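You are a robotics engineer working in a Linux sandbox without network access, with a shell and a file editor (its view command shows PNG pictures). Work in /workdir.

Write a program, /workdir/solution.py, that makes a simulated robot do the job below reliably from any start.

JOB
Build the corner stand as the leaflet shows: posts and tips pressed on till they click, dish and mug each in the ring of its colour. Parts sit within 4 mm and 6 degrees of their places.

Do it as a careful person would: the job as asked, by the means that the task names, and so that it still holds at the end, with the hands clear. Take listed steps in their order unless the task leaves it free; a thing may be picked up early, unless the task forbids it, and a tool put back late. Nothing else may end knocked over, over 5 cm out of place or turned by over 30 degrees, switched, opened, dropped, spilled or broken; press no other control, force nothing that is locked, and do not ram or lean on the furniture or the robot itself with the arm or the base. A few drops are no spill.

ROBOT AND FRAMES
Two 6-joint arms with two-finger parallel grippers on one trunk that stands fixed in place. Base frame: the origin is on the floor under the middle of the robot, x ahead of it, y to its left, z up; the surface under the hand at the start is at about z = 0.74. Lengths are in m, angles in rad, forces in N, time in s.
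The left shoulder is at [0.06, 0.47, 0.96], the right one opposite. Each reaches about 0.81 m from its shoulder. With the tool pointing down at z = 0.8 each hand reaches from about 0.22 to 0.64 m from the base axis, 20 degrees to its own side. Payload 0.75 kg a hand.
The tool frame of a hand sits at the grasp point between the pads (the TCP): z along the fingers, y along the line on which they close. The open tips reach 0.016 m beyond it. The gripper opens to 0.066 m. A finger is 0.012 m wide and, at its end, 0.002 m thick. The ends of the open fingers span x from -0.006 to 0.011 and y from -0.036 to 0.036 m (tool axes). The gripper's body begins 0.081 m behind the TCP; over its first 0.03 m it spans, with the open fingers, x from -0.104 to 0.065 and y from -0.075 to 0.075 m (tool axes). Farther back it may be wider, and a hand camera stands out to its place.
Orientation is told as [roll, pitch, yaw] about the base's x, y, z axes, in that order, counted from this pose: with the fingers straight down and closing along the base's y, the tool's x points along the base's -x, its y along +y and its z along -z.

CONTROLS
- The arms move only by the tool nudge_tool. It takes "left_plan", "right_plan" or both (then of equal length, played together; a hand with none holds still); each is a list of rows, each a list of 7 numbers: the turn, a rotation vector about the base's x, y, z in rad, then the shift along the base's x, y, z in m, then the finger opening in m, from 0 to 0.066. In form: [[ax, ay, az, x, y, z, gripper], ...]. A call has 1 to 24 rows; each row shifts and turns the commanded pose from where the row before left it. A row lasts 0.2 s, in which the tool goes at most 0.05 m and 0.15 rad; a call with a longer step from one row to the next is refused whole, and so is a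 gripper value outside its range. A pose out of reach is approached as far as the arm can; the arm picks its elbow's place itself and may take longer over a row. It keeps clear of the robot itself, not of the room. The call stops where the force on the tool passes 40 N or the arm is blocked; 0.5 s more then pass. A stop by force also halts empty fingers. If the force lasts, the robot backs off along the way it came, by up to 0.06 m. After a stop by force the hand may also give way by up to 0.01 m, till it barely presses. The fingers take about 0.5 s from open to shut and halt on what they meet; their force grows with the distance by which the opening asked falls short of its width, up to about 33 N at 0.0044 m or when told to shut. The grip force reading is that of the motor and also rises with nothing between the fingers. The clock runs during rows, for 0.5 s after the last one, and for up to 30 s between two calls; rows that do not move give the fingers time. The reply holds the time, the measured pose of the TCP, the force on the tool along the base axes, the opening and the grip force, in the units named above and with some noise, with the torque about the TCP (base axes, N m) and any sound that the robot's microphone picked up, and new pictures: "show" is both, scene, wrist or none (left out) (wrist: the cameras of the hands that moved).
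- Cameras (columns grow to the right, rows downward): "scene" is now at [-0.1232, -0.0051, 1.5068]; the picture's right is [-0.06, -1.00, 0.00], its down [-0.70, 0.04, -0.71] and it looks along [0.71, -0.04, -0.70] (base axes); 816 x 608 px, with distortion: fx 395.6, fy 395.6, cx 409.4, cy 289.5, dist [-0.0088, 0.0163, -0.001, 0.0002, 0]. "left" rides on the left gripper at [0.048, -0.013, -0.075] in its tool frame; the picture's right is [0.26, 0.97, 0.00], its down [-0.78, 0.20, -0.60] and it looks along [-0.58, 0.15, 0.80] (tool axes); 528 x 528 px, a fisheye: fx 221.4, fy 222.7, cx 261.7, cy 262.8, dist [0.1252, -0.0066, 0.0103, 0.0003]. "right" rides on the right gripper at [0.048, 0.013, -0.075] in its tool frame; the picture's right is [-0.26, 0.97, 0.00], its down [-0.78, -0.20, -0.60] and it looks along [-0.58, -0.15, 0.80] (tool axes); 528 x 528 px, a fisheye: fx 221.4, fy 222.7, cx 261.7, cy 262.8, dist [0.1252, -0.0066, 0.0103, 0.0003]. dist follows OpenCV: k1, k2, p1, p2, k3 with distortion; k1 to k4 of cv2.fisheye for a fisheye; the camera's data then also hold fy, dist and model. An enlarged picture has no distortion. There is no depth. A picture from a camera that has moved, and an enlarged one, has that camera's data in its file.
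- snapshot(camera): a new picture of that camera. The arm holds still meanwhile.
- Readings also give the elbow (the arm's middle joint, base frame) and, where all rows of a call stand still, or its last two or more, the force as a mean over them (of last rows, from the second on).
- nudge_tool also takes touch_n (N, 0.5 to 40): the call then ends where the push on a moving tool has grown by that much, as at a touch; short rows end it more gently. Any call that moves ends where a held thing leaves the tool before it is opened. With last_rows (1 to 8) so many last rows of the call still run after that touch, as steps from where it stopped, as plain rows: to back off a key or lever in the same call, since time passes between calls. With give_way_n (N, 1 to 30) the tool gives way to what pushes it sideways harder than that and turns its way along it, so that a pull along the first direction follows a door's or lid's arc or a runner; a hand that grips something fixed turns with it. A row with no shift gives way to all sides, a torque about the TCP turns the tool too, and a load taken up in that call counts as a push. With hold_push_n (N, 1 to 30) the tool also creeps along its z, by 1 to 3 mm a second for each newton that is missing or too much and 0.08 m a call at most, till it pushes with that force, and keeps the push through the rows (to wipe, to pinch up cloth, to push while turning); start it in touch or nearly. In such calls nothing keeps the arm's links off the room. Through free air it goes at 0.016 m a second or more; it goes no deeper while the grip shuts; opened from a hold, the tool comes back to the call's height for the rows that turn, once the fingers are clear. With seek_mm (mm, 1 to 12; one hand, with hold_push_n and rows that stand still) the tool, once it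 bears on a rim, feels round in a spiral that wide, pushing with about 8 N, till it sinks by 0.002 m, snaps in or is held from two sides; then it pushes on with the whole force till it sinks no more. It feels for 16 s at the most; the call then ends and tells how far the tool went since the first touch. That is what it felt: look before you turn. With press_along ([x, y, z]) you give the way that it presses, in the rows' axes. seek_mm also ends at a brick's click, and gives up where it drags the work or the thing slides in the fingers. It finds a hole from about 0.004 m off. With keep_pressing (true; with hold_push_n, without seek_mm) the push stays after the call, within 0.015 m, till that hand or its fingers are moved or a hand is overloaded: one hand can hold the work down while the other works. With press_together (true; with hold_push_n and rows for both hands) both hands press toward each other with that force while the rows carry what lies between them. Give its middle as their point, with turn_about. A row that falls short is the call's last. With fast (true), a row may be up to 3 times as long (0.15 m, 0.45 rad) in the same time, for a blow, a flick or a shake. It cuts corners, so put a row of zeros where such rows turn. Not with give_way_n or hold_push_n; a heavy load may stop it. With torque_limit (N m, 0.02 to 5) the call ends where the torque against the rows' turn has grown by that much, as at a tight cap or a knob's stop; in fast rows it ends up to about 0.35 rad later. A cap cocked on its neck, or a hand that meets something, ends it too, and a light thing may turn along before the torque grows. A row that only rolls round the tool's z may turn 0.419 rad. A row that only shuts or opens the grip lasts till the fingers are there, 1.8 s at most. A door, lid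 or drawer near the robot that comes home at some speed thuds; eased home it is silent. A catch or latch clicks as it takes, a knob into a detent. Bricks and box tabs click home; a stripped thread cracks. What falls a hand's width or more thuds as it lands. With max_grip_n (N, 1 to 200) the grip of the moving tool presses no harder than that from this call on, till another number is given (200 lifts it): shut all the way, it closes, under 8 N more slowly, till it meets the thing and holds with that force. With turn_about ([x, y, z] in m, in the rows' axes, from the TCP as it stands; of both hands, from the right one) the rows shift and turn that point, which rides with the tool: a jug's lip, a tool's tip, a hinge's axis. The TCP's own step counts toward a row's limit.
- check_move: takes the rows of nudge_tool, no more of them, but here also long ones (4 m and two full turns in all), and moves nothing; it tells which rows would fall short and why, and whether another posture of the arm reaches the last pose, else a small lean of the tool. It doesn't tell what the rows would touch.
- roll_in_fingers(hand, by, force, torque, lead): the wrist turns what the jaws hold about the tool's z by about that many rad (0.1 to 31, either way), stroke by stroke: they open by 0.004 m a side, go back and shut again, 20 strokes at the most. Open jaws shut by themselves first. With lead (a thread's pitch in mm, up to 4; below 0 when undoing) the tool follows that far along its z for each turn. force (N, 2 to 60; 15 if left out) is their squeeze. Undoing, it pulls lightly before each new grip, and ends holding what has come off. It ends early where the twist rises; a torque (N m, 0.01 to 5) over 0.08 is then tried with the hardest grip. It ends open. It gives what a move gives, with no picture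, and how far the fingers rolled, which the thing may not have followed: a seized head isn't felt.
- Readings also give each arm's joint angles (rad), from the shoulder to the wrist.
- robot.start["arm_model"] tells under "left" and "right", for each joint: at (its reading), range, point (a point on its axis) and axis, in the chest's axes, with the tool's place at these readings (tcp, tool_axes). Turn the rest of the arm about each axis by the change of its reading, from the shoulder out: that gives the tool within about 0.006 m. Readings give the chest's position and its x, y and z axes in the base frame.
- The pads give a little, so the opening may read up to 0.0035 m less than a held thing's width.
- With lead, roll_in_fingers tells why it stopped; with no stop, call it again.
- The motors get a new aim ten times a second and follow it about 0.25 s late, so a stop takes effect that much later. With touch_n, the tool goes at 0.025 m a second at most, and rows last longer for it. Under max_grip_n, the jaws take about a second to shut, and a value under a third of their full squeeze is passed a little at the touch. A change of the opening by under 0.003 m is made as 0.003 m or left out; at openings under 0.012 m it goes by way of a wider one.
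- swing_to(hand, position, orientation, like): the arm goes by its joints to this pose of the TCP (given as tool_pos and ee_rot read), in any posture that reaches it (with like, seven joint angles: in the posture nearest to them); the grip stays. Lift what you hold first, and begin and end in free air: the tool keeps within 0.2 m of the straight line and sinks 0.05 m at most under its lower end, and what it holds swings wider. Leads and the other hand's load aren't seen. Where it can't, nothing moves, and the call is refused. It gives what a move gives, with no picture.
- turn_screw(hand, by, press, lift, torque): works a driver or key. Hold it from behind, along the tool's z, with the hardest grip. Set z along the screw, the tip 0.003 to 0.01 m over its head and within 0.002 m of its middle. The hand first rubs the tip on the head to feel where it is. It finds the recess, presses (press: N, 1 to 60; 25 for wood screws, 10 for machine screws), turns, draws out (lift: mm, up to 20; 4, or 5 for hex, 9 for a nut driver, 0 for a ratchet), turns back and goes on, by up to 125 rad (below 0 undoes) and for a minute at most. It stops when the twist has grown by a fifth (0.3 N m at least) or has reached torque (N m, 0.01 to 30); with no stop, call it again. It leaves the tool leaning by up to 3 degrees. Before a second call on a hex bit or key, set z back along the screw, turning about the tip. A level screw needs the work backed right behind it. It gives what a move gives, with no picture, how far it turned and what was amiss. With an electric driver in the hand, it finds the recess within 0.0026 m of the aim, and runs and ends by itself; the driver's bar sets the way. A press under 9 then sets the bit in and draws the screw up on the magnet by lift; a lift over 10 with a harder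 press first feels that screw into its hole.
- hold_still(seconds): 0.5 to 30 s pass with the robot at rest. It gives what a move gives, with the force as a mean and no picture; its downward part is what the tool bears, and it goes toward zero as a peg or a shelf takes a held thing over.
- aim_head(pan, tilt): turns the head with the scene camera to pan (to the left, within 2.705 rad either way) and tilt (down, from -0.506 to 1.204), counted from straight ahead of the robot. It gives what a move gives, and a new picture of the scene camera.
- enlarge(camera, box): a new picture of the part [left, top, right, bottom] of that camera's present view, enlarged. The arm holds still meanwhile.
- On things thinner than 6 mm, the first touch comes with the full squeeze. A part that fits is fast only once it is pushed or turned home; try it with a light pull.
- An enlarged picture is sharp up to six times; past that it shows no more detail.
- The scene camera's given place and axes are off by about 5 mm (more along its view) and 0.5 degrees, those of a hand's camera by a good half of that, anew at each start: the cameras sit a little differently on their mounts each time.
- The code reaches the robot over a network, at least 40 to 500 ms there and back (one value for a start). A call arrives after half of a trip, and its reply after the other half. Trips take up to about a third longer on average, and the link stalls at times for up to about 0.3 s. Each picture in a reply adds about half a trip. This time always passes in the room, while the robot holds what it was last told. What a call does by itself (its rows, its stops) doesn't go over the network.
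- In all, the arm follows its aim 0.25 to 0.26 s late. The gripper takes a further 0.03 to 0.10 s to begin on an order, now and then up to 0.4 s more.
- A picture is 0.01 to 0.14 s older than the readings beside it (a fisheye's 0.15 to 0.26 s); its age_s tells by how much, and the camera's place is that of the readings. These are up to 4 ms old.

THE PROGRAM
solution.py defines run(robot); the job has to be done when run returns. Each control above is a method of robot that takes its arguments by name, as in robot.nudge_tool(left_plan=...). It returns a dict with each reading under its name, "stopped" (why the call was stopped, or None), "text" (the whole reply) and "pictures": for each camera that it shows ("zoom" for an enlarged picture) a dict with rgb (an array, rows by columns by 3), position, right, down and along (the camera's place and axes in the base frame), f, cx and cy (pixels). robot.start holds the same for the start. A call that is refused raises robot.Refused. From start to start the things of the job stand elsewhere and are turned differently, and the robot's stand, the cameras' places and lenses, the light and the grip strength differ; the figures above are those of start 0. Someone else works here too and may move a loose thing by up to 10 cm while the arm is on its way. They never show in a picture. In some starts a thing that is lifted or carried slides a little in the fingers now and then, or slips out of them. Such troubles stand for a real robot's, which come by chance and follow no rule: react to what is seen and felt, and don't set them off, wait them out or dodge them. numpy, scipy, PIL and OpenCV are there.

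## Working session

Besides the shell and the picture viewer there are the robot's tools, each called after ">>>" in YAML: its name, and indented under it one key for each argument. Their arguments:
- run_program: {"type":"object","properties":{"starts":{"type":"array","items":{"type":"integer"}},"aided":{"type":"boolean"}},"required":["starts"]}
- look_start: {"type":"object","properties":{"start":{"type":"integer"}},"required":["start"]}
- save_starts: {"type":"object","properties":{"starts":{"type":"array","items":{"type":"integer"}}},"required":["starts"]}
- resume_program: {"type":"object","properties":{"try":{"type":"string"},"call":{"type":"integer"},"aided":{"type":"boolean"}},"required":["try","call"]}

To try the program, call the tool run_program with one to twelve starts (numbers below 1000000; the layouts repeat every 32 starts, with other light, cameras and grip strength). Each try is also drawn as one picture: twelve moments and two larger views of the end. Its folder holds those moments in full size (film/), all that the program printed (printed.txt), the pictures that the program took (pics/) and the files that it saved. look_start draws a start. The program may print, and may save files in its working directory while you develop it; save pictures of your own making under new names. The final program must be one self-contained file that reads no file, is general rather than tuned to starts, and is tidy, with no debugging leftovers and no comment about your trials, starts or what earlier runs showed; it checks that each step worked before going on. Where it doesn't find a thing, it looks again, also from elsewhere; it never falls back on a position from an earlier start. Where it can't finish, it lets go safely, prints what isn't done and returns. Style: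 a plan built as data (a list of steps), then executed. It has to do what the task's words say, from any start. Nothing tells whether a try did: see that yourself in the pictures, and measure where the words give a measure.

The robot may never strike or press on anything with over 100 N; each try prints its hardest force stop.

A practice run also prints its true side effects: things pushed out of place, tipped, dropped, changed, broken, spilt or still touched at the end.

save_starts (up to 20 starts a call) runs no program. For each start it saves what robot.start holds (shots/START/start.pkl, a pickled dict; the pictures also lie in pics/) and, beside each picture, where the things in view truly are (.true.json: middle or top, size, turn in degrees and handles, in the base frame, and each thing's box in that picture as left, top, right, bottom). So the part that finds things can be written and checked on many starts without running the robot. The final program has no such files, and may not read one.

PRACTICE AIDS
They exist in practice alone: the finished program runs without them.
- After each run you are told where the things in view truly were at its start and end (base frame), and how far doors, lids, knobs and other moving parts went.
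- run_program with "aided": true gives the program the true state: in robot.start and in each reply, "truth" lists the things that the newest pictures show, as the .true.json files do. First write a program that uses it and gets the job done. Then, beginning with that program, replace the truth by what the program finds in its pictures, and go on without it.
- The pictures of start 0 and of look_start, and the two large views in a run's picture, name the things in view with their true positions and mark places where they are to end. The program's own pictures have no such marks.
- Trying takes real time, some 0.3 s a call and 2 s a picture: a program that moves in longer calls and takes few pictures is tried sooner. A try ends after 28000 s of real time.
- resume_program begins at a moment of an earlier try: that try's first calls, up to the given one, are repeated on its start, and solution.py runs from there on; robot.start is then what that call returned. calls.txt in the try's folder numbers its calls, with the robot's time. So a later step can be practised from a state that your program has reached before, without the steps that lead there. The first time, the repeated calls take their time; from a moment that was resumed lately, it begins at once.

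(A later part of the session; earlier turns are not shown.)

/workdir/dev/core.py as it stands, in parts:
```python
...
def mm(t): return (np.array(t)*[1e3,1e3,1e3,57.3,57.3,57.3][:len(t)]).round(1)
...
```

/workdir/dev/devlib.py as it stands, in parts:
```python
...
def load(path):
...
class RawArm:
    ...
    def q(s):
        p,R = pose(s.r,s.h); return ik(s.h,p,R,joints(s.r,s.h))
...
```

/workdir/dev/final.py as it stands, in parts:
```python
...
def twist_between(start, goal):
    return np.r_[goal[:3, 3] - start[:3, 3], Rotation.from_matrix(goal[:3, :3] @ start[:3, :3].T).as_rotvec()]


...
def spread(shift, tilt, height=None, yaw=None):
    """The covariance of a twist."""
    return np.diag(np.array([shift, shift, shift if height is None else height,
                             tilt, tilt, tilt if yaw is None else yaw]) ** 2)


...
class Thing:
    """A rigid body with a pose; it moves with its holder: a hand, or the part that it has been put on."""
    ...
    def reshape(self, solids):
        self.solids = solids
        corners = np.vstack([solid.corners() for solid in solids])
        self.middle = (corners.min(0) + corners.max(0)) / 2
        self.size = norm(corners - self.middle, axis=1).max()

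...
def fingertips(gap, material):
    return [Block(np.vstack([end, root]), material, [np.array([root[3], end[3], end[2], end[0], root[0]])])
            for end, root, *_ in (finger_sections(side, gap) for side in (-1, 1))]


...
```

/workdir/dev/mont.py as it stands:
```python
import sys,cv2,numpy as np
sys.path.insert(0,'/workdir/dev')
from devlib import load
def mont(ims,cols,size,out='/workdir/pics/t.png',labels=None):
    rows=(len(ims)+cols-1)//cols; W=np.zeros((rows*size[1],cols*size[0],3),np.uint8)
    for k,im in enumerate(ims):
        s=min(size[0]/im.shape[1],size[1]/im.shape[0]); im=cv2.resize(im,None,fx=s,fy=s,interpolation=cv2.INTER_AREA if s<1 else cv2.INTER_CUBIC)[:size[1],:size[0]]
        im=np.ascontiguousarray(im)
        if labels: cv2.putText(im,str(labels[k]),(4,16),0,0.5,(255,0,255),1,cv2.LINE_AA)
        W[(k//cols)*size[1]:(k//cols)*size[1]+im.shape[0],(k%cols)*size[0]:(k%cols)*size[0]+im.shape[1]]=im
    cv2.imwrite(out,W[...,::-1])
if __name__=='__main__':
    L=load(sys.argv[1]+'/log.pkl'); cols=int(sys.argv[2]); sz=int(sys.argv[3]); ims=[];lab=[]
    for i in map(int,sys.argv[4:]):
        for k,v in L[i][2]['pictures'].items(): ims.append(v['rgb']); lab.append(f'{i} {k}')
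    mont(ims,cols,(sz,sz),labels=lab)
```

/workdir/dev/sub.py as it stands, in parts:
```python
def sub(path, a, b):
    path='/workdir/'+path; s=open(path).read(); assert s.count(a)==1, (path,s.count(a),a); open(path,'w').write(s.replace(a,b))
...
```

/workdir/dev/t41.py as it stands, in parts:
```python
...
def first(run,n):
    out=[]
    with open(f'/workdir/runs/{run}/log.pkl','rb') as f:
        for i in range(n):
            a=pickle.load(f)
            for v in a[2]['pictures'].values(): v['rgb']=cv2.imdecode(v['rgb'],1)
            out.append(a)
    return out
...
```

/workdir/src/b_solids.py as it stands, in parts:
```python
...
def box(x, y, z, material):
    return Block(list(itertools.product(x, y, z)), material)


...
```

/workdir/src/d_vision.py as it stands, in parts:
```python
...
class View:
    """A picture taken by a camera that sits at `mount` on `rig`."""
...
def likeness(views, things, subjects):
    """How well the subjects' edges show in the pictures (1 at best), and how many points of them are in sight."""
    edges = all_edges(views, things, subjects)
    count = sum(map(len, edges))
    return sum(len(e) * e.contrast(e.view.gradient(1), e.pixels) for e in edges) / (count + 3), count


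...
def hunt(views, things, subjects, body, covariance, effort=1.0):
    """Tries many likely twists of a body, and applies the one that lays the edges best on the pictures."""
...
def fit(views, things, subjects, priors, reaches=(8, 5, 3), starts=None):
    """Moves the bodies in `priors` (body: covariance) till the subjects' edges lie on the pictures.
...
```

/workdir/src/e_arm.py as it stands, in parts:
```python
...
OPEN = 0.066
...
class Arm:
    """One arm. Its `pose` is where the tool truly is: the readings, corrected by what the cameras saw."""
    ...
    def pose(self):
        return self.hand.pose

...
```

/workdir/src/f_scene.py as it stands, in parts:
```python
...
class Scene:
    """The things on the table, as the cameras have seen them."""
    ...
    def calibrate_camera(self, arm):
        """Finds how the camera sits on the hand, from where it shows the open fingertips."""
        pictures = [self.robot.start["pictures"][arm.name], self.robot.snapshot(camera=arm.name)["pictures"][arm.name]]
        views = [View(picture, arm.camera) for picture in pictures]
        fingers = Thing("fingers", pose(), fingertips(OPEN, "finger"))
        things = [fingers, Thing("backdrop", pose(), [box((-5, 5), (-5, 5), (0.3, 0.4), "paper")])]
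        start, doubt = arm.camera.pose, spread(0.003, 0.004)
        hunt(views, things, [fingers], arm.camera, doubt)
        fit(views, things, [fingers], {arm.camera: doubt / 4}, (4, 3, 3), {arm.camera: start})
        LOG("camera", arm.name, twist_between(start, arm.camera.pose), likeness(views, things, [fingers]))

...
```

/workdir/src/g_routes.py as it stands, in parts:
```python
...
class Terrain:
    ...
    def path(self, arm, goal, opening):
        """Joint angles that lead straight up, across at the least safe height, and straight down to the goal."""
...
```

View /workdir/pics/t.png

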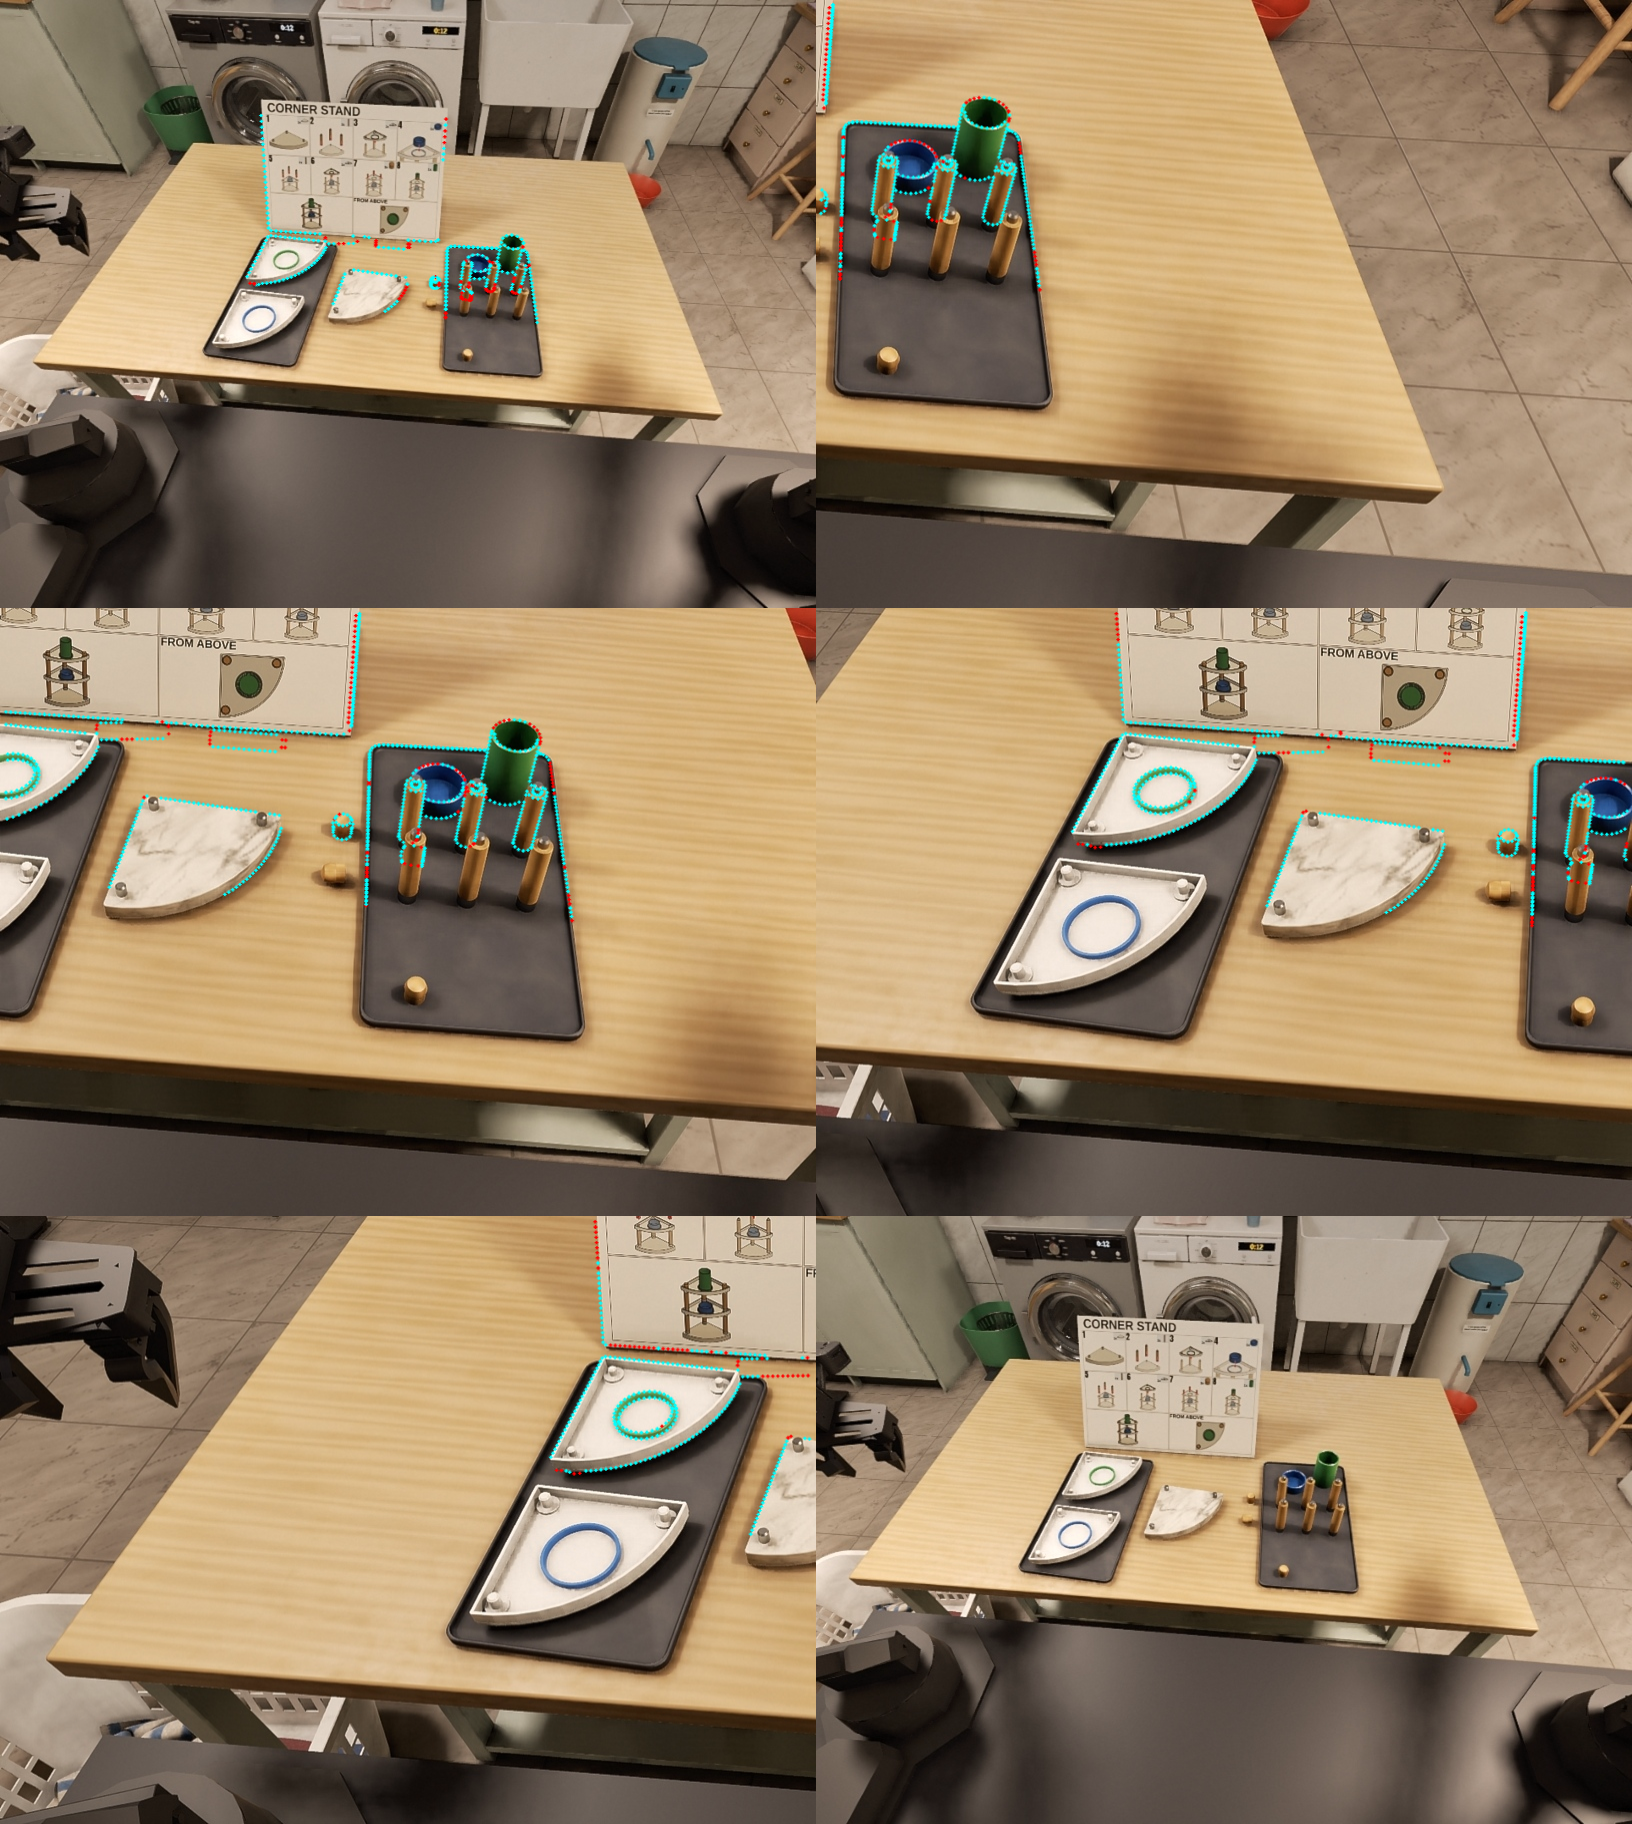

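>>> save_starts:
  starts: [3020,3021,3022,3023,3024,3025,3026,3027,3028,3029,3030,3031,3032,3033,3034,3035,3036,3037,3038,3039]

```text
shots/3020: start.pkl, pics/000_scene.true.json, pics/000_right.true.json, pics/000_left.true.json
shots/3021: start.pkl, pics/000_scene.true.json, pics/000_right.true.json, pics/000_left.true.json
shots/3022: start.pkl, pics/000_scene.true.json, pics/000_right.true.json, pics/000_left.true.json
shots/3023: start.pkl, pics/000_scene.true.json, pics/000_right.true.json, pics/000_left.true.json
shots/3024: start.pkl, pics/000_scene.true.json, pics/000_right.true.json, pics/000_left.true.json
shots/3025: start.pkl, pics/000_scene.true.json, pics/000_right.true.json, pics/000_left.true.json
shots/3026: start.pkl, pics/000_scene.true.json, pics/000_right.true.json, pics/000_left.true.json
shots/3027: start.pkl, pics/000_scene.true.json, pics/000_right.true.json, pics/000_left.true.json
shots/3028: start.pkl, pics/000_scene.true.json, pics/000_right.true.json, pics/000_left.true.json
shots/3029: start.pkl, pics/000_scene.true.json, pics/000_right.true.json, pics/000_left.true.json
shots/3030: start.pkl, pics/000_scene.true.json, pics/000_right.true.json, pics/000_left.true.json
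shots/3031: start.pkl, pics/000_scene.true.json, pics/000_right.true.json, pics/000_left.true.json
shots/3032: start.pkl, pics/000_scene.true.json, pics/000_right.true.json, pics/000_left.true.json
shots/3033: start.pkl, pics/000_scene.true.json, pics/000_right.true.json, pics/000_left.true.json
shots/3034: start.pkl, pics/000_scene.true.json, pics/000_right.true.json, pics/000_left.true.json
shots/3035: start.pkl, pics/000_scene.true.json, pics/000_right.true.json, pics/000_left.true.json
shots/3036: start.pkl, pics/000_scene.true.json, pics/000_right.true.json, pics/000_left.true.json
shots/3037: start.pkl, pics/000_scene.true.json, pics/000_right.true.json, pics/000_left.true.json
shots/3038: start.pkl, pics/000_scene.true.json, pics/000_right.true.json, pics/000_left.true.json
shots/3039: start.pkl, pics/000_scene.true.json, pics/000_right.true.json, pics/000_left.true.json
```

>>> save_starts:
  starts: [3040,3041,3042,3043,3044,3045,3046,3047,3048,3049,3050,3051,3052,3053,3054,3055,3056,3057,3058,3059]

```text
shots/3040: start.pkl, pics/000_scene.true.json, pics/000_right.true.json, pics/000_left.true.json
shots/3041: start.pkl, pics/000_scene.true.json, pics/000_right.true.json, pics/000_left.true.json
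shots/3042: start.pkl, pics/000_scene.true.json, pics/000_right.true.json, pics/000_left.true.json
shots/3043: start.pkl, pics/000_scene.true.json, pics/000_right.true.json, pics/000_left.true.json
shots/3044: start.pkl, pics/000_scene.true.json, pics/000_right.true.json, pics/000_left.true.json
shots/3045: start.pkl, pics/000_scene.true.json, pics/000_right.true.json, pics/000_left.true.json
shots/3046: start.pkl, pics/000_scene.true.json, pics/000_right.true.json, pics/000_left.true.json
shots/3047: start.pkl, pics/000_scene.true.json, pics/000_right.true.json, pics/000_left.true.json
shots/3048: start.pkl, pics/000_scene.true.json, pics/000_right.true.json, pics/000_left.true.json
shots/3049: start.pkl, pics/000_scene.true.json, pics/000_right.true.json, pics/000_left.true.json
shots/3050: start.pkl, pics/000_scene.true.json, pics/000_right.true.json, pics/000_left.true.json
shots/3051: start.pkl, pics/000_scene.true.json, pics/000_right.true.json, pics/000_left.true.json
shots/3052: start.pkl, pics/000_scene.true.json, pics/000_right.true.json, pics/000_left.true.json
shots/3053: start.pkl, pics/000_scene.true.json, pics/000_right.true.json, pics/000_left.true.json
shots/3054: start.pkl, pics/000_scene.true.json, pics/000_right.true.json, pics/000_left.true.json
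shots/3055: start.pkl, pics/000_scene.true.json, pics/000_right.true.json, pics/000_left.true.json
shots/3056: start.pkl, pics/000_scene.true.json, pics/000_right.true.json, pics/000_left.true.json
shots/3057: start.pkl, pics/000_scene.true.json, pics/000_right.true.json, pics/000_left.true.json
shots/3058: start.pkl, pics/000_scene.true.json, pics/000_right.true.json, pics/000_left.true.json
shots/3059: start.pkl, pics/000_scene.true.json, pics/000_right.true.json, pics/000_left.true.json
```

```bash
cd /workdir; cat dev/t41.py; ls shots/3000 shots/3000/pics; python3 - <<'E'
import json,glob
t=json.load(open(glob.glob('shots/3000/**/*scene*.true.json',recursive=True)[0]))
ts=t if isinstance(t,list) else t['things']
for u in ts: print({k:u[k] for k in u if k in('name','centre','size','yaw')})
E
cat src/a_geom.py | sed -n 1,96p
```

```text
"""camera mount calibration on logged runs"""
import sys; sys.path.insert(0,'/workdir/dev')
from core import *
def first(run,n):
    out=[]
    with open(f'/workdir/runs/{run}/log.pkl','rb') as f:
        for i in range(n):
            a=pickle.load(f)
            for v in a[2]['pictures'].values(): v['rgb']=cv2.imdecode(v['rgb'],1)
            out.append(a)
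    return out
if __name__=='__main__':
  L=first(sys.argv[1],9); name=sys.argv[2]
  class R: start=L[0][2]
  arm=Arm(R,name); pics=[R.start['pictures'][name]]+[r['pictures'][name] for n,kw,r in L if n=='snapshot' and name in r['pictures']]
  print(R.start[name+'_finger_gap'],{k:v for k,v in pics[0].items() if k!='rgb'},mm(arm.camera.pose[:3,3]),arm.camera.pose[:3,:3].round(2))
  views=[View(p,arm.camera) for p in pics]; start=arm.camera.pose; ims=[]
  fingers=Thing("fingers", pose(), fingertips(OPEN, "finger")); things=[fingers, Thing("backdrop", pose(), [box((-5, 5), (-5, 5), (0.3, 0.4), "paper")])]
  for d in (spread(.003,.004),spread(.005,.004),spread(.007,.01)):
    arm.camera.pose=start
    hunt(views,things,[fingers],arm.camera,d); fit(views,things,[fingers],{arm.camera:d/4},(4,3,3),{arm.camera:start})
    print(mm(twist_between(start,arm.camera.pose)),likeness(views,things,[fingers])); E=all_edges(views,things,[fingers]); [e.search(3) for e in E]; ims.append(draw(views[1],E))
  cv2.imwrite('/workdir/pics/t.png',np.hstack(ims)[...,::-1])
shots/3000:
pics
start.pkl

shots/3000/pics:
000_left.json
000_left.png
000_left.true.json
000_right.json
000_right.png
000_right.true.json
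000_scene.json
000_scene.png
000_scene.true.json
{'name': 'marble stand base', 'centre': [0.486, 0.098, 0.756], 'size': [0.14, 0.14, 0.032], 'yaw': -78.0}
{'name': 'soap shelf', 'centre': [0.396, 0.35, 0.759], 'size': [0.14, 0.14, 0.029], 'yaw': -91.0}
{'name': 'mug shelf', 'centre': [0.566, 0.345, 0.758], 'size': [0.14, 0.14, 0.026], 'yaw': -91.0}
{'name': 'round soap dish', 'centre': [0.608, -0.071, 0.757], 'size': [0.056, 0.056, 0.024], 'yaw': -93.0}
{'name': 'tooth mug', 'centre': [0.618, -0.146, 0.782], 'size': [0.048, 0.048, 0.075], 'yaw': -84.0}
{'name': 'bamboo post', 'centre': [0.526, -0.055, 0.792], 'size': [0.018, 0.018, 0.094], 'yaw': -93.0}
{'name': 'bamboo post', 'centre': [0.523, -0.11, 0.792], 'size': [0.018, 0.018, 0.094], 'yaw': -93.0}
{'name': 'bamboo post', 'centre': [0.52, -0.165, 0.792], 'size': [0.018, 0.018, 0.094], 'yaw': -93.0}
{'name': 'bamboo post', 'centre': [0.461, -0.051, 0.792], 'size': [0.018, 0.018, 0.094], 'yaw': -93.0}
{'name': 'bamboo post', 'centre': [0.458, -0.106, 0.792], 'size': [0.018, 0.018, 0.094], 'yaw': -93.0}
{'name': 'bamboo post', 'centre': [0.455, -0.161, 0.792], 'size': [0.018, 0.018, 0.094], 'yaw': -93.0}
{'name': 'post tip', 'centre': [0.339, -0.027, 0.756], 'size': [0.02, 0.02, 0.022], 'yaw': -11.0}
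{'name': 'post tip', 'centre': [0.332, -0.087, 0.756], 'size': [0.02, 0.02, 0.022], 'yaw': 142.0}
{'name': 'post tip', 'centre': [0.42, -0.123, 0.756], 'size': [0.02, 0.02, 0.022], 'yaw': -131.0}
{'name': 'black post tray', 'centre': [0.488, -0.108, 0.747], 'size': [0.19, 0.34, 0.014], 'yaw': -93.0}
"""Builds the corner stand as its leaflet shows.

The job is a list of steps (leaflet_plan) that a Builder carries out in order. Every thing is found by laying a
model of its edges on the pictures; the same pictures show where the soft arms truly are. After each move the
program checks what came of it, and where something is amiss it looks over the table again and plans anew.
"""

import collections
import contextlib
import functools
import itertools
from typing import NamedTuple

import cv2
import numpy as np
from scipy.linalg import block_diag
from scipy.ndimage import gaussian_filter1d
from scipy.spatial import ConvexHull
from scipy.spatial.transform import Rotation


class Trouble(Exception):
    """A step did not go as planned."""


# ----------------------------------------------------------------------------
# Poses (4 x 4 matrices in the base frame)
# ----------------------------------------------------------------------------

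X, Y, Z = range(3)
UP = np.array([0.0, 0.0, 1.0])
CUBE = np.array(list(itertools.product((-1, 1), repeat=3)))
DISC = np.mgrid[-1:1:51j, -1:1:51j].reshape(2, -1).T
inv, norm = np.linalg.inv, np.linalg.norm


def turn(vector):
    return cv2.Rodrigues(np.array(vector, float))[0]


def pose(position=(0, 0, 0), axes=np.eye(3)):
    frames = np.zeros(np.shape(position)[:-1] + (4, 4)) + np.eye(4)
    frames[..., :3, :3], frames[..., :3, 3] = axes, position
    return frames


def about(axis, angles):
    """Turns about the X, Y or Z axis."""
    frames = np.zeros(np.shape(angles) + (4, 4)) + np.eye(4)
    a, b = (axis + 1) % 3, (axis + 2) % 3
    frames[..., a, a] = frames[..., b, b] = np.cos(angles)
    frames[..., b, a], frames[..., a, b] = np.sin(angles), -np.sin(angles)
    return frames


def all_round(count):
    return about(Z, np.arange(count) * 2 * np.pi / count)


def raised(frames, height):
    return pose(np.multiply.outer(height, UP)) @ frames


def apply(frames, points):
    points = np.asarray(points, float)
    if frames.ndim == 2:
        return points @ frames[:3, :3].T + frames[:3, 3]
    return points @ np.swapaxes(frames[:, :3, :3], 1, 2) + frames[:, None, :3, 3]


def twisted(frame, twist):
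    """The frame shifted by twist[:3] and turned by twist[3:] about its origin."""
    return pose(frame[:3, 3] + twist[:3], turn(twist[3:]) @ frame[:3, :3])


def twist_between(start, goal):
    return np.r_[goal[:3, 3] - start[:3, 3], Rotation.from_matrix(goal[:3, :3] @ start[:3, :3].T).as_rotvec()]


def unit(vectors):
    vectors = np.asarray(vectors, float)
    return vectors / np.maximum(norm(vectors, axis=-1, keepdims=True), 1e-12)


def swing(a, b):
    """The shortest turn that takes direction a to direction b."""
    axis = np.cross(a, b)
    return turn(unit(axis) * np.arctan2(norm(axis), np.dot(a, b)))


def spread(shift, tilt, height=None, yaw=None):
    """The covariance of a twist."""
    return np.diag(np.array([shift, shift, shift if height is None else height,
                             tilt, tilt, tilt if yaw is None else yaw]) ** 2)
```

```bash
cd /workdir; cp -r src old/v12; cat > dev/t43.py <<'E'
"""mount calibration on all shots: old vs variants"""
import sys,time; sys.path.insert(0,'/workdir/dev')
from core import *
cv2.setNumThreads(1)
def start_of(s): return pickle.load(open(f'/workdir/shots/{s}/start.pkl','rb'))
if __name__=='__main__':
 for s in sys.argv[1:]:
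  class R: start=start_of(s)
  for name in('left','right'):
    arm=Arm(R,name); views=[View(R.start['pictures'][name],arm.camera)]; start=arm.camera.pose
    fingers=Thing("fingers", pose(), fingertips(OPEN, "finger")); things=[fingers, Thing("backdrop", pose(), [box((-5, 5), (-5, 5), (0.3, 0.4), "paper")])]
    out=[]
    for ds in ((.003,),(.006,.002),(.006,.003,.001)):
        arm.camera.pose=start
        for d in ds: hunt(views,things,[fingers],arm.camera,spread(d,.004 if len(ds)==1 else .001))
        fit(views,things,[fingers],{arm.camera:spread(.003,.004)/4 if len(ds)==1 else spread(.003,.002)},(4,3,3),{arm.camera:start})
        out.append((mm(twist_between(start,arm.camera.pose))[:3],round(float(likeness(views,things,[fingers])[0]),2)))
    print(s,name,*[f'{a} {b}' for a,b in out],flush=True)
E
cat dev/both.sh; time bash dev/both.sh dev/t43.py $(ls shots) > /tmp/mount.txt; wc -l /tmp/mount.txt; python3 - <<'E'
import re,numpy as np
rows=[(l.split()[:2],np.array(re.findall(r'-?\d+\.\d*',l),float).reshape(3,4)) for l in open('/tmp/mount.txt')]
A=np.array([r[1] for r in rows])
print('q pct',np.percentile(A[:,:,3],(0,2,10,50),axis=0).T)
print('mean',A[:,2,:3].mean(0),'sd',A[:,2,:3].std(0),'max',abs(A[:,2,:3]).max(0))
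for k,a in rows:
    if a[:,3].min()<0.8 or np.ptp(a[:,:3],axis=0).max()>0.8: print(k,a.tolist())
E
```

```text
#!/bin/bash
# both.sh script a b c d ... : runs the script on the starts in two processes
export OMP_NUM_THREADS=1 OPENBLAS_NUM_THREADS=1
s=$1; shift; n=$(( ($#+1)/2 ))
python3 $s "${@:1:$n}" > /tmp/a.txt 2>&1 &
python3 $s "${@:$((n+1))}" > /tmp/b.txt 2>&1; wait; cat /tmp/a.txt /tmp/b.txt
184 /tmp/mount.txt
q pct [[0.51   0.6    0.69   0.91  ]
 [0.6    0.6266 0.86   0.93  ]
 [0.6    0.6266 0.86   0.93  ]]
mean [ 0.06195652  0.25543478 -0.46086957] sd [2.35643626 1.71963495 2.18091806] max [6.8 4.4 5.5]
['0', 'left'] [[0.4, 0.4, -0.8, 0.9], [0.6, 0.4, -1.9, 0.93], [0.6, 0.4, -1.9, 0.93]]
['1', 'right'] [[2.8, 0.4, -0.1, 0.94], [3.1, 0.4, -1.3, 0.94], [3.1, 0.4, -1.3, 0.94]]
['11', 'left'] [[-1.9, -0.9, 0.5, 0.7], [-2.8, -0.8, 4.0, 0.96], [-2.8, -0.8, 4.0, 0.96]]
['12', 'left'] [[-1.3, -1.9, 0.9, 0.69], [-2.1, -1.9, 4.7, 0.97], [-2.1, -1.9, 4.7, 0.97]]
['12', 'right'] [[-2.4, 0.4, -0.2, 0.62], [-2.4, 0.5, -0.1, 0.62], [-2.4, 0.5, -0.1, 0.62]]
['13', 'right'] [[0.1, 0.6, -0.4, 0.69], [1.5, 2.2, -4.6, 0.89], [1.5, 2.2, -4.6, 0.89]]
['14', 'left'] [[0.3, -0.3, -1.1, 0.91], [0.6, -0.3, -2.5, 0.93], [0.6, -0.3, -2.5, 0.93]]
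['15', 'left'] [[-1.3, -0.3, -1.5, 0.93], [-1.1, -0.4, -2.8, 0.93], [-1.1, -0.4, -2.8, 0.93]]
['15', 'right'] [[-1.1, 3.1, 0.5, 0.87], [-1.4, 3.0, 2.3, 0.91], [-1.4, 3.0, 2.2, 0.91]]
['16', 'left'] [[-2.3, 0.2, 0.5, 0.59], [-3.7, -0.3, 5.5, 0.92], [-3.7, -0.3, 5.5, 0.92]]
['17', 'right'] [[-1.7, -0.8, 0.4, 0.59], [0.5, 1.8, -3.4, 0.86], [0.5, 1.8, -3.4, 0.86]]
['18', 'right'] [[0.8, 0.1, -0.8, 0.81], [1.1, 0.1, -1.8, 0.84], [1.1, 0.1, -1.8, 0.84]]
['2', 'left'] [[4.3, 1.9, -0.5, 0.9], [4.5, 1.8, -1.6, 0.93], [4.5, 1.8, -1.6, 0.93]]
['21', 'left'] [[2.0, 1.0, -0.9, 0.8], [2.7, 0.8, -3.6, 0.93], [2.7, 0.8, -3.6, 0.93]]
['21', 'right'] [[-0.4, -1.4, 0.4, 0.76], [-0.4, -1.4, 0.6, 0.76], [-0.4, -1.4, 0.6, 0.76]]
['24', 'left'] [[-1.5, -1.3, 0.9, 0.79], [-2.1, -1.1, 4.0, 0.97], [-2.1, -1.1, 4.0, 0.97]]
['25', 'left'] [[-2.1, 3.1, -0.1, 0.65], [-2.3, 3.1, 0.1, 0.7], [-2.3, 3.1, 0.1, 0.7]]
['26', 'left'] [[2.7, 0.3, -0.5, 0.66], [3.8, 0.2, -3.9, 0.88], [3.8, 0.2, -3.9, 0.88]]
['27', 'left'] [[3.8, -1.7, 0.0, 0.72], [4.5, -2.0, -2.2, 0.79], [4.5, -2.0, -2.2, 0.79]]
['27', 'right'] [[-1.4, 0.7, 0.5, 0.69], [-1.7, 0.7, 2.6, 0.87], [-1.7, 0.7, 2.5, 0.87]]
['28', 'right'] [[-2.6, -0.0, 0.5, 0.67], [-3.3, -0.1, 3.5, 0.85], [-3.3, -0.1, 3.5, 0.85]]
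['29', 'right'] [[-0.3, -2.1, 1.0, 0.76], [-0.8, -2.4, 4.1, 0.95], [-0.8, -2.4, 4.1, 0.95]]
['3', 'right'] [[2.4, 1.3, -0.7, 0.97], [2.6, 1.4, -1.7, 0.97], [2.6, 1.4, -1.7, 0.97]]
['30', 'left'] [[-0.3, 0.2, -1.1, 0.94], [-0.1, 0.1, -2.2, 0.95], [-0.1, 0.1, -2.2, 0.95]]
['3000', 'right'] [[-1.1, -2.7, -1.3, 0.95], [-0.9, -2.7, -2.3, 0.94], [-0.9, -2.7, -2.3, 0.94]]
['3001', 'left'] [[1.9, 0.3, -1.0, 0.93], [2.2, 0.1, -2.5, 0.95], [2.2, 0.1, -2.5, 0.95]]
['3001', 'right'] [[3.3, 2.1, -0.2, 0.81], [4.1, 2.3, -3.3, 0.89], [4.1, 2.3, -3.3, 0.89]]
['3002', 'left'] [[-0.5, -0.9, -1.3, 0.78], [-0.1, -1.1, -3.4, 0.82], [-0.1, -1.1, -3.4, 0.82]]
['3003', 'left'] [[-0.2, -0.9, -1.1, 0.81], [0.3, -1.1, -3.1, 0.89], [0.3, -1.1, -3.1, 0.89]]
['3004', 'left'] [[-4.0, 1.3, -0.2, 0.79], [-4.2, 1.4, 1.9, 0.93], [-4.2, 1.4, 1.9, 0.93]]
['3005', 'left'] [[-1.5, -0.5, 0.8, 0.89], [-1.7, -0.5, 2.0, 0.94], [-1.7, -0.5, 2.0, 0.94]]
['3005', 'right'] [[-2.4, -0.6, 0.8, 0.94], [-2.8, -0.6, 2.6, 0.97], [-2.8, -0.6, 2.6, 0.97]]
['3006', 'right'] [[-1.4, 2.3, -1.2, 0.9], [-1.4, 2.5, -2.2, 0.93], [-1.4, 2.5, -2.2, 0.93]]
['3007', 'left'] [[2.3, 1.6, 1.3, 0.81], [2.1, 1.7, 2.7, 0.9], [2.1, 1.7, 2.7, 0.9]]
['3007', 'right'] [[-2.1, -2.6, 0.6, 0.94], [-2.3, -2.7, 1.7, 0.95], [-2.3, -2.7, 1.7, 0.95]]
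['3008', 'left'] [[0.0, -2.0, 0.2, 0.94], [0.2, -2.0, -0.7, 0.93], [0.2, -2.0, -0.7, 0.93]]
['3009', 'left'] [[1.9, 0.7, 0.1, 0.51], [3.9, 0.2, -5.1, 0.95], [3.9, 0.2, -5.1, 0.95]]
['3011', 'right'] [[-3.2, 2.5, -0.5, 0.82], [-5.2, -0.0, 3.3, 0.62], [-5.2, -0.0, 3.3, 0.62]]
['3012', 'left'] [[-2.0, 1.0, 0.9, 0.88], [-2.3, 1.1, 2.7, 0.93], [-2.3, 1.1, 2.7, 0.93]]
['3013', 'right'] [[-2.2, 1.3, 0.8, 0.88], [-2.4, 1.3, 1.9, 0.88], [-2.4, 1.3, 1.9, 0.88]]
['3014', 'right'] [[0.4, -0.6, -1.2, 0.93], [0.6, -0.5, -2.4, 0.92], [0.6, -0.5, -2.4, 0.92]]
['3015', 'left'] [[5.3, -2.0, 0.6, 0.66], [6.8, -1.8, -2.6, 0.96], [6.8, -1.8, -2.6, 0.96]]
['3015', 'right'] [[1.7, -0.7, 1.1, 0.86], [1.5, -0.8, 2.5, 0.95], [1.5, -0.8, 2.5, 0.95]]
['3016', 'right'] [[2.3, 1.2, -0.7, 0.89], [2.8, 1.5, -2.7, 0.92], [2.8, 1.5, -2.7, 0.92]]
['3017', 'right'] [[-1.7, 0.2, -1.5, 0.64], [-1.3, 0.4, -4.0, 0.89], [-1.3, 0.4, -4.0, 0.89]]
['3019', 'left'] [[0.8, 1.0, -0.2, 0.6], [2.3, 2.0, -5.1, 0.96], [2.3, 2.0, -5.1, 0.96]]
['3019', 'right'] [[-3.9, -0.9, -2.1, 0.91], [-3.8, -0.8, -3.3, 0.93], [-3.8, -0.8, -3.3, 0.93]]
['3020', 'left'] [[2.6, 0.6, 1.4, 0.93], [2.4, 0.7, 2.7, 0.96], [2.4, 0.7, 2.7, 0.96]]
['3020', 'right'] [[1.3, 1.3, -0.8, 0.94], [1.6, 1.4, -2.2, 0.95], [1.6, 1.4, -2.2, 0.95]]
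['3021', 'right'] [[-0.3, 0.7, -1.2, 0.82], [0.1, 0.9, -3.2, 0.84], [0.1, 0.9, -3.2, 0.84]]
['3022', 'left'] [[-1.8, 3.8, 0.3, 0.9], [-2.0, 3.9, 1.2, 0.91], [-2.0, 3.9, 1.2, 0.91]]
['3022', 'right'] [[1.4, 0.2, -0.9, 0.86], [1.8, 0.3, -3.2, 0.91], [1.8, 0.3, -3.1, 0.91]]
['3025', 'right'] [[-3.6, 0.4, -0.1, 0.72], [-4.0, 0.3, 1.8, 0.83], [-4.0, 0.3, 1.8, 0.83]]
['3026', 'left'] [[1.6, 0.7, 1.6, 0.92], [1.4, 0.8, 2.6, 0.93], [1.4, 0.8, 2.6, 0.93]]
['3026', 'right'] [[3.0, -2.6, -0.6, 0.83], [3.4, -2.7, -2.3, 0.85], [3.4, -2.7, -2.3, 0.85]]
['3027', 'left'] [[-1.6, -0.0, 0.6, 0.6], [-1.9, 0.0, 2.3, 0.79], [-2.0, 0.0, 2.4, 0.81]]
['3027', 'right'] [[-0.3, 1.1, -1.2, 0.96], [-0.1, 1.3, -2.6, 0.97], [-0.1, 1.3, -2.6, 0.97]]
['3028', 'left'] [[3.9, 0.1, -0.2, 0.79], [4.9, 0.1, -3.1, 0.94], [4.9, 0.1, -3.1, 0.94]]
['3028', 'right'] [[1.3, -1.5, 1.1, 0.85], [1.1, -1.6, 2.2, 0.87], [1.1, -1.6, 2.2, 0.87]]
['3029', 'right'] [[-3.4, -2.4, -1.8, 0.93], [-3.2, -2.4, -3.0, 0.95], [-3.2, -2.4, -3.0, 0.95]]
['3030', 'left'] [[-0.1, 3.6, -1.5, 0.93], [0.0, 3.6, -2.6, 0.92], [0.0, 3.6, -2.6, 0.92]]
['3030', 'right'] [[3.5, 0.7, 0.1, 0.61], [4.8, 1.3, -3.5, 0.91], [4.8, 1.3, -3.5, 0.91]]
['3032', 'right'] [[1.3, 0.4, -0.9, 0.8], [1.7, 0.5, -2.9, 0.85], [1.7, 0.5, -2.9, 0.85]]
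['3034', 'left'] [[0.7, -0.5, 1.4, 0.91], [0.4, -0.4, 3.1, 0.97], [0.4, -0.4, 3.1, 0.97]]
['3034', 'right'] [[1.1, 2.4, -0.8, 0.94], [1.3, 2.6, -1.7, 0.94], [1.3, 2.6, -1.7, 0.94]]
['3035', 'right'] [[0.1, -0.6, -0.1, 0.67], [1.1, 1.9, -4.3, 0.69], [1.1, 1.9, -4.2, 0.69]]
['3036', 'left'] [[-0.0, -0.9, -0.5, 0.65], [1.1, -2.2, -4.5, 0.93], [1.1, -2.2, -4.5, 0.93]]
['3038', 'right'] [[-0.1, 1.2, -1.2, 0.88], [0.1, 1.4, -2.9, 0.93], [0.1, 1.4, -2.9, 0.93]]
['3040', 'right'] [[0.6, -2.5, 1.2, 0.83], [0.3, -2.7, 3.4, 0.94], [0.3, -2.7, 3.4, 0.94]]
['3041', 'right'] [[-1.1, 0.5, -1.2, 0.94], [-0.9, 0.6, -2.4, 0.94], [-0.9, 0.6, -2.4, 0.94]]
['3044', 'left'] [[1.4, 0.8, -1.0, 0.87], [1.9, 0.7, -3.5, 0.92], [1.9, 0.7, -3.5, 0.92]]
['3045', 'right'] [[1.5, 0.8, -0.4, 0.8], [-0.6, -1.6, 2.6, 0.6], [-0.6, -1.6, 2.6, 0.6]]
['3046', 'left'] [[0.4, 0.7, 0.1, 0.82], [2.1, -1.8, -5.1, 0.92], [2.1, -1.8, -5.1, 0.92]]
['3047', 'left'] [[-4.1, 1.9, 0.2, 0.64], [-4.8, 2.2, 3.7, 0.95], [-4.8, 2.2, 3.7, 0.95]]
['3047', 'right'] [[-0.1, 1.0, 0.8, 0.83], [-0.5, 0.9, 3.2, 0.92], [-0.5, 0.9, 3.2, 0.92]]
['3049', 'right'] [[1.9, -2.2, -1.0, 0.85], [2.4, -2.1, -3.3, 0.9], [2.4, -2.1, -3.3, 0.9]]
['3052', 'left'] [[-2.7, 2.1, -1.6, 0.93], [-2.5, 2.2, -2.9, 0.95], [-2.5, 2.2, -2.9, 0.95]]
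['3053', 'right'] [[-2.7, -0.2, -1.6, 0.66], [-4.3, -2.0, 1.2, 0.63], [-4.3, -2.0, 1.2, 0.63]]
['3054', 'left'] [[-4.8, -0.7, 0.7, 0.85], [-5.3, -0.5, 3.4, 0.93], [-5.3, -0.5, 3.4, 0.93]]
['3056', 'left'] [[1.9, 2.1, -0.9, 0.93], [2.1, 2.1, -1.8, 0.93], [2.1, 2.1, -1.8, 0.93]]
['3057', 'left'] [[-1.2, -1.0, 1.3, 0.96], [-1.4, -1.0, 2.2, 0.96], [-1.4, -1.0, 2.2, 0.96]]
['3058', 'left'] [[2.2, -0.4, -0.7, 0.88], [2.5, -0.4, -2.0, 0.88], [2.5, -0.4, -1.9, 0.88]]
['3059', 'left'] [[1.3, -1.6, -0.6, 0.71], [2.3, -2.3, -4.2, 0.88], [2.3, -2.3, -4.2, 0.88]]
['31', 'left'] [[3.5, -0.8, -0.6, 0.93], [3.7, -0.8, -1.6, 0.94], [3.7, -0.8, -1.6, 0.94]]
['4', 'left'] [[1.1, 0.7, -0.5, 0.67], [2.4, -0.6, -4.4, 0.93], [2.4, -0.6, -4.4, 0.93]]
['4', 'right'] [[2.0, 0.1, 0.3, 0.61], [2.9, 2.6, -3.7, 0.62], [2.9, 2.6, -3.7, 0.62]]
['6', 'left'] [[2.2, -2.5, 0.3, 0.91], [2.7, -2.6, -1.8, 0.91], [2.7, -2.6, -1.8, 0.91]]
['7', 'left'] [[1.3, 1.8, -1.1, 0.91], [1.8, 1.8, -3.3, 0.93], [1.8, 1.8, -3.3, 0.93]]
real	1m3.472s
user	2m0.482s
sys	0m3.272s
```

```bash
cd /workdir; cat dev/sub.py; python3 - <<'E'
import sys; sys.path.insert(0,'dev')
from sub import *
sub('src/f_scene.py','''        start, doubt = arm.camera.pose, spread(0.003, 0.004)
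        hunt(views, things, [fingers], arm.camera, doubt)
        fit(views, things, [fingers], {arm.camera: doubt / 4}, (4, 3, 3), {arm.camera: start})
''','''        start, fits = arm.camera.pose, []
        for shift in (0.002, 0.004, 0.006, 0.008):
            arm.camera.pose = start
            hunt(views, things, [fingers], arm.camera, spread(shift, 0.001))
            fit(views, things, [fingers], {arm.camera: spread(0.003, 0.002)}, (4, 3, 3), {arm.camera: start})
            fits.append((likeness(views, things, [fingers])[0], arm.camera.pose))
        arm.camera.pose = max(fits, key=lambda fitted: fitted[0])[1]
''')
E
cat > dev/t44.py <<'E'
"""calibrate_camera on logged runs"""
import sys,time; sys.path.insert(0,'/workdir/dev')
import core
from core import *
from t41 import first
cv2.setNumThreads(1)
for run in sys.argv[1:]:
  try: L=first(run,9)
  except Exception as e: continue
  out=[]
  for name in('left','right'):
    class R:
        start=L[0][2]
        def snapshot(camera): return [r for n,kw,r in L if n=='snapshot' and camera in r['pictures']][0]
    arm=Arm(R,name); sc=Scene(R,[arm])
    core.LOG=lambda tag,n,tw,q: out.append('%s %.2f'%(mm(tw)[:3],q[0]))
    sc.calibrate_camera(arm)
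  old=[l.split('camera')[1].strip() for l in open(f'/workdir/runs/{run}/dev.log') if ' camera ' in l][:2]
  print(run,*out,'| old',*[o.split('q')[1] for o in old],flush=True)
E
bash dev/both.sh dev/t44.py $(cd runs; ls -d 035_* 036_* 038_* 040_*)
```

```text
def sub(path, a, b):
    path='/workdir/'+path; s=open(path).read(); assert s.count(a)==1, (path,s.count(a),a); open(path,'w').write(s.replace(a,b))
def between(path, a, b, new):
    path='/workdir/'+path; s=open(path).read(); i=s.index(a); j=s.index(b,i+1) if b else len(s); open(path,'w').write(s[:i]+new+s[j:])
035_start0 [ 0.7  0.4 -2.3] 0.94 [ 0.8 -1.8  0.2] 0.93 | old 0.94 0.93
035_start20 [-3.2 -2.5  0.3] 0.93 [ 1.3  2.6 -1.4] 0.95 | old 0.93 0.94
035_start24 [-2.1 -1.1  4.2] 0.96 [ 0.3 -2.3  0.7] 0.98 | old 0.96 0.98
035_start26 [ 3.8  0.2 -4.4] 0.88 [-1.3  1.4 -2. ] 0.94 | old 0.82 0.94
035_start28 [-0.8  2.5  1.6] 0.90 [-3.4 -0.2  4.2] 0.90 | old 0.90 0.82
035_start29 [-2.1  2.2  0.5] 0.95 [-0.8 -2.4  4.4] 0.91 | old 0.95 0.91
035_start30 [-0.   0.1 -2.3] 0.96 [-0.1  2.7  0.6] 0.91 | old 0.95 0.91
035_start31 [ 3.8 -0.8 -1.7] 0.94 [3.7 0.5 0.2] 0.95 | old 0.93 0.96
036_start1 [0.9 0.3 1.5] 0.94 [ 3.2  0.3 -1.7] 0.91 | old 0.94 0.91
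036_start17 [ 0.   2.1 -1.6] 0.93 [ 0.6  1.8 -3.8] 0.88 | old 0.93 0.86
036_start20 [-3.2 -2.5  0.2] 0.93 [ 1.3  2.6 -1.4] 0.95 | old 0.93 0.94
036_start26 [ 3.8  0.2 -4.4] 0.88 [-1.3  1.4 -2. ] 0.94 | old 0.82 0.94
036_start29 [-2.1  2.2  0.5] 0.95 [-0.8 -2.4  4.4] 0.91 | old 0.95 0.91
036_start3 [-0.7 -0.7 -1. ] 0.93 [ 2.6  1.4 -1.9] 0.98 | old 0.93 0.98
036_start30 [-0.   0.1 -2.3] 0.95 [-0.1  2.6  0.6] 0.91 | old 0.95 0.91
036_start5 [0.4 2.4 0.7] 0.92 [-0.8  1.9  0.5] 0.94 | old 0.91 0.94
038_start12 [-2.2 -1.9  5. ] 0.95 [-0.3  2.9 -4.3] 0.91 | old 0.93 0.90
038_start13 [-2.3 -0.5 -1.3] 0.97 [ 1.6  2.3 -5.6] 0.94 | old 0.97 0.78
038_start17 [ 0.   2.1 -1.7] 0.93 [ 0.6  1.7 -3.8] 0.89 | old 0.93 0.87
038_start2 [ 4.5  1.8 -2. ] 0.91 [1.1 1.3 0.3] 0.88 | old 0.91 0.87
038_start20 [-3.2 -2.5  0.2] 0.93 [ 1.3  2.6 -1.4] 0.95 | old 0.93 0.94
038_start22 [0.1 3.8 0.4] 0.95 [-1.2 -0.6  1.3] 0.94 | old 0.95 0.94
038_start7 [ 1.9  1.8 -3.7] 0.96 [3.9 3.5 0.4] 0.92 | old 0.96 0.93
038_start9 [ 1.6  1.2 -1.4] 0.92 [-1.7  0.1 -0.6] 0.93 | old 0.93 0.93
040_start1019 [ 3.7 -2.8 -6.7] 0.97 [-1.2 -0.8 -2. ] 0.96 | old 0.44 0.96
040_start2019 [-2.8  1.2  2.3] 0.93 [ 0.3 -0.5 -6.4] 0.96 | old 0.91 0.85
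040_start2022 [1.6 0.9 0.3] 0.92 [ 1.1 -0.3 -5.2] 0.96 | old 0.92 0.88
040_start2027 [-2.2  2.9  2.3] 0.94 [ 1.8 -2.1  0.4] 0.87 | old 0.94 0.87
040_start2042 [-3.4 -3.5 -0.2] 0.95 [-0.4 -1.7 -7.3] 0.90 | old 0.95 0.76
040_start2043 [ 2.9 -1.  -6.4] 0.95 [ 2.5  0.2 -3.6] 0.95 | old 0.87 0.95
040_start2046 [1.3 3.  3.2] 0.95 [ 0.6 -1.2 -4.1] 0.94 | old 0.95 0.92
040_start2047 [-2.6  2.1  2.1] 0.95 [-2.1 -5.4  4.4] 0.90 | old 0.95 0.89
```

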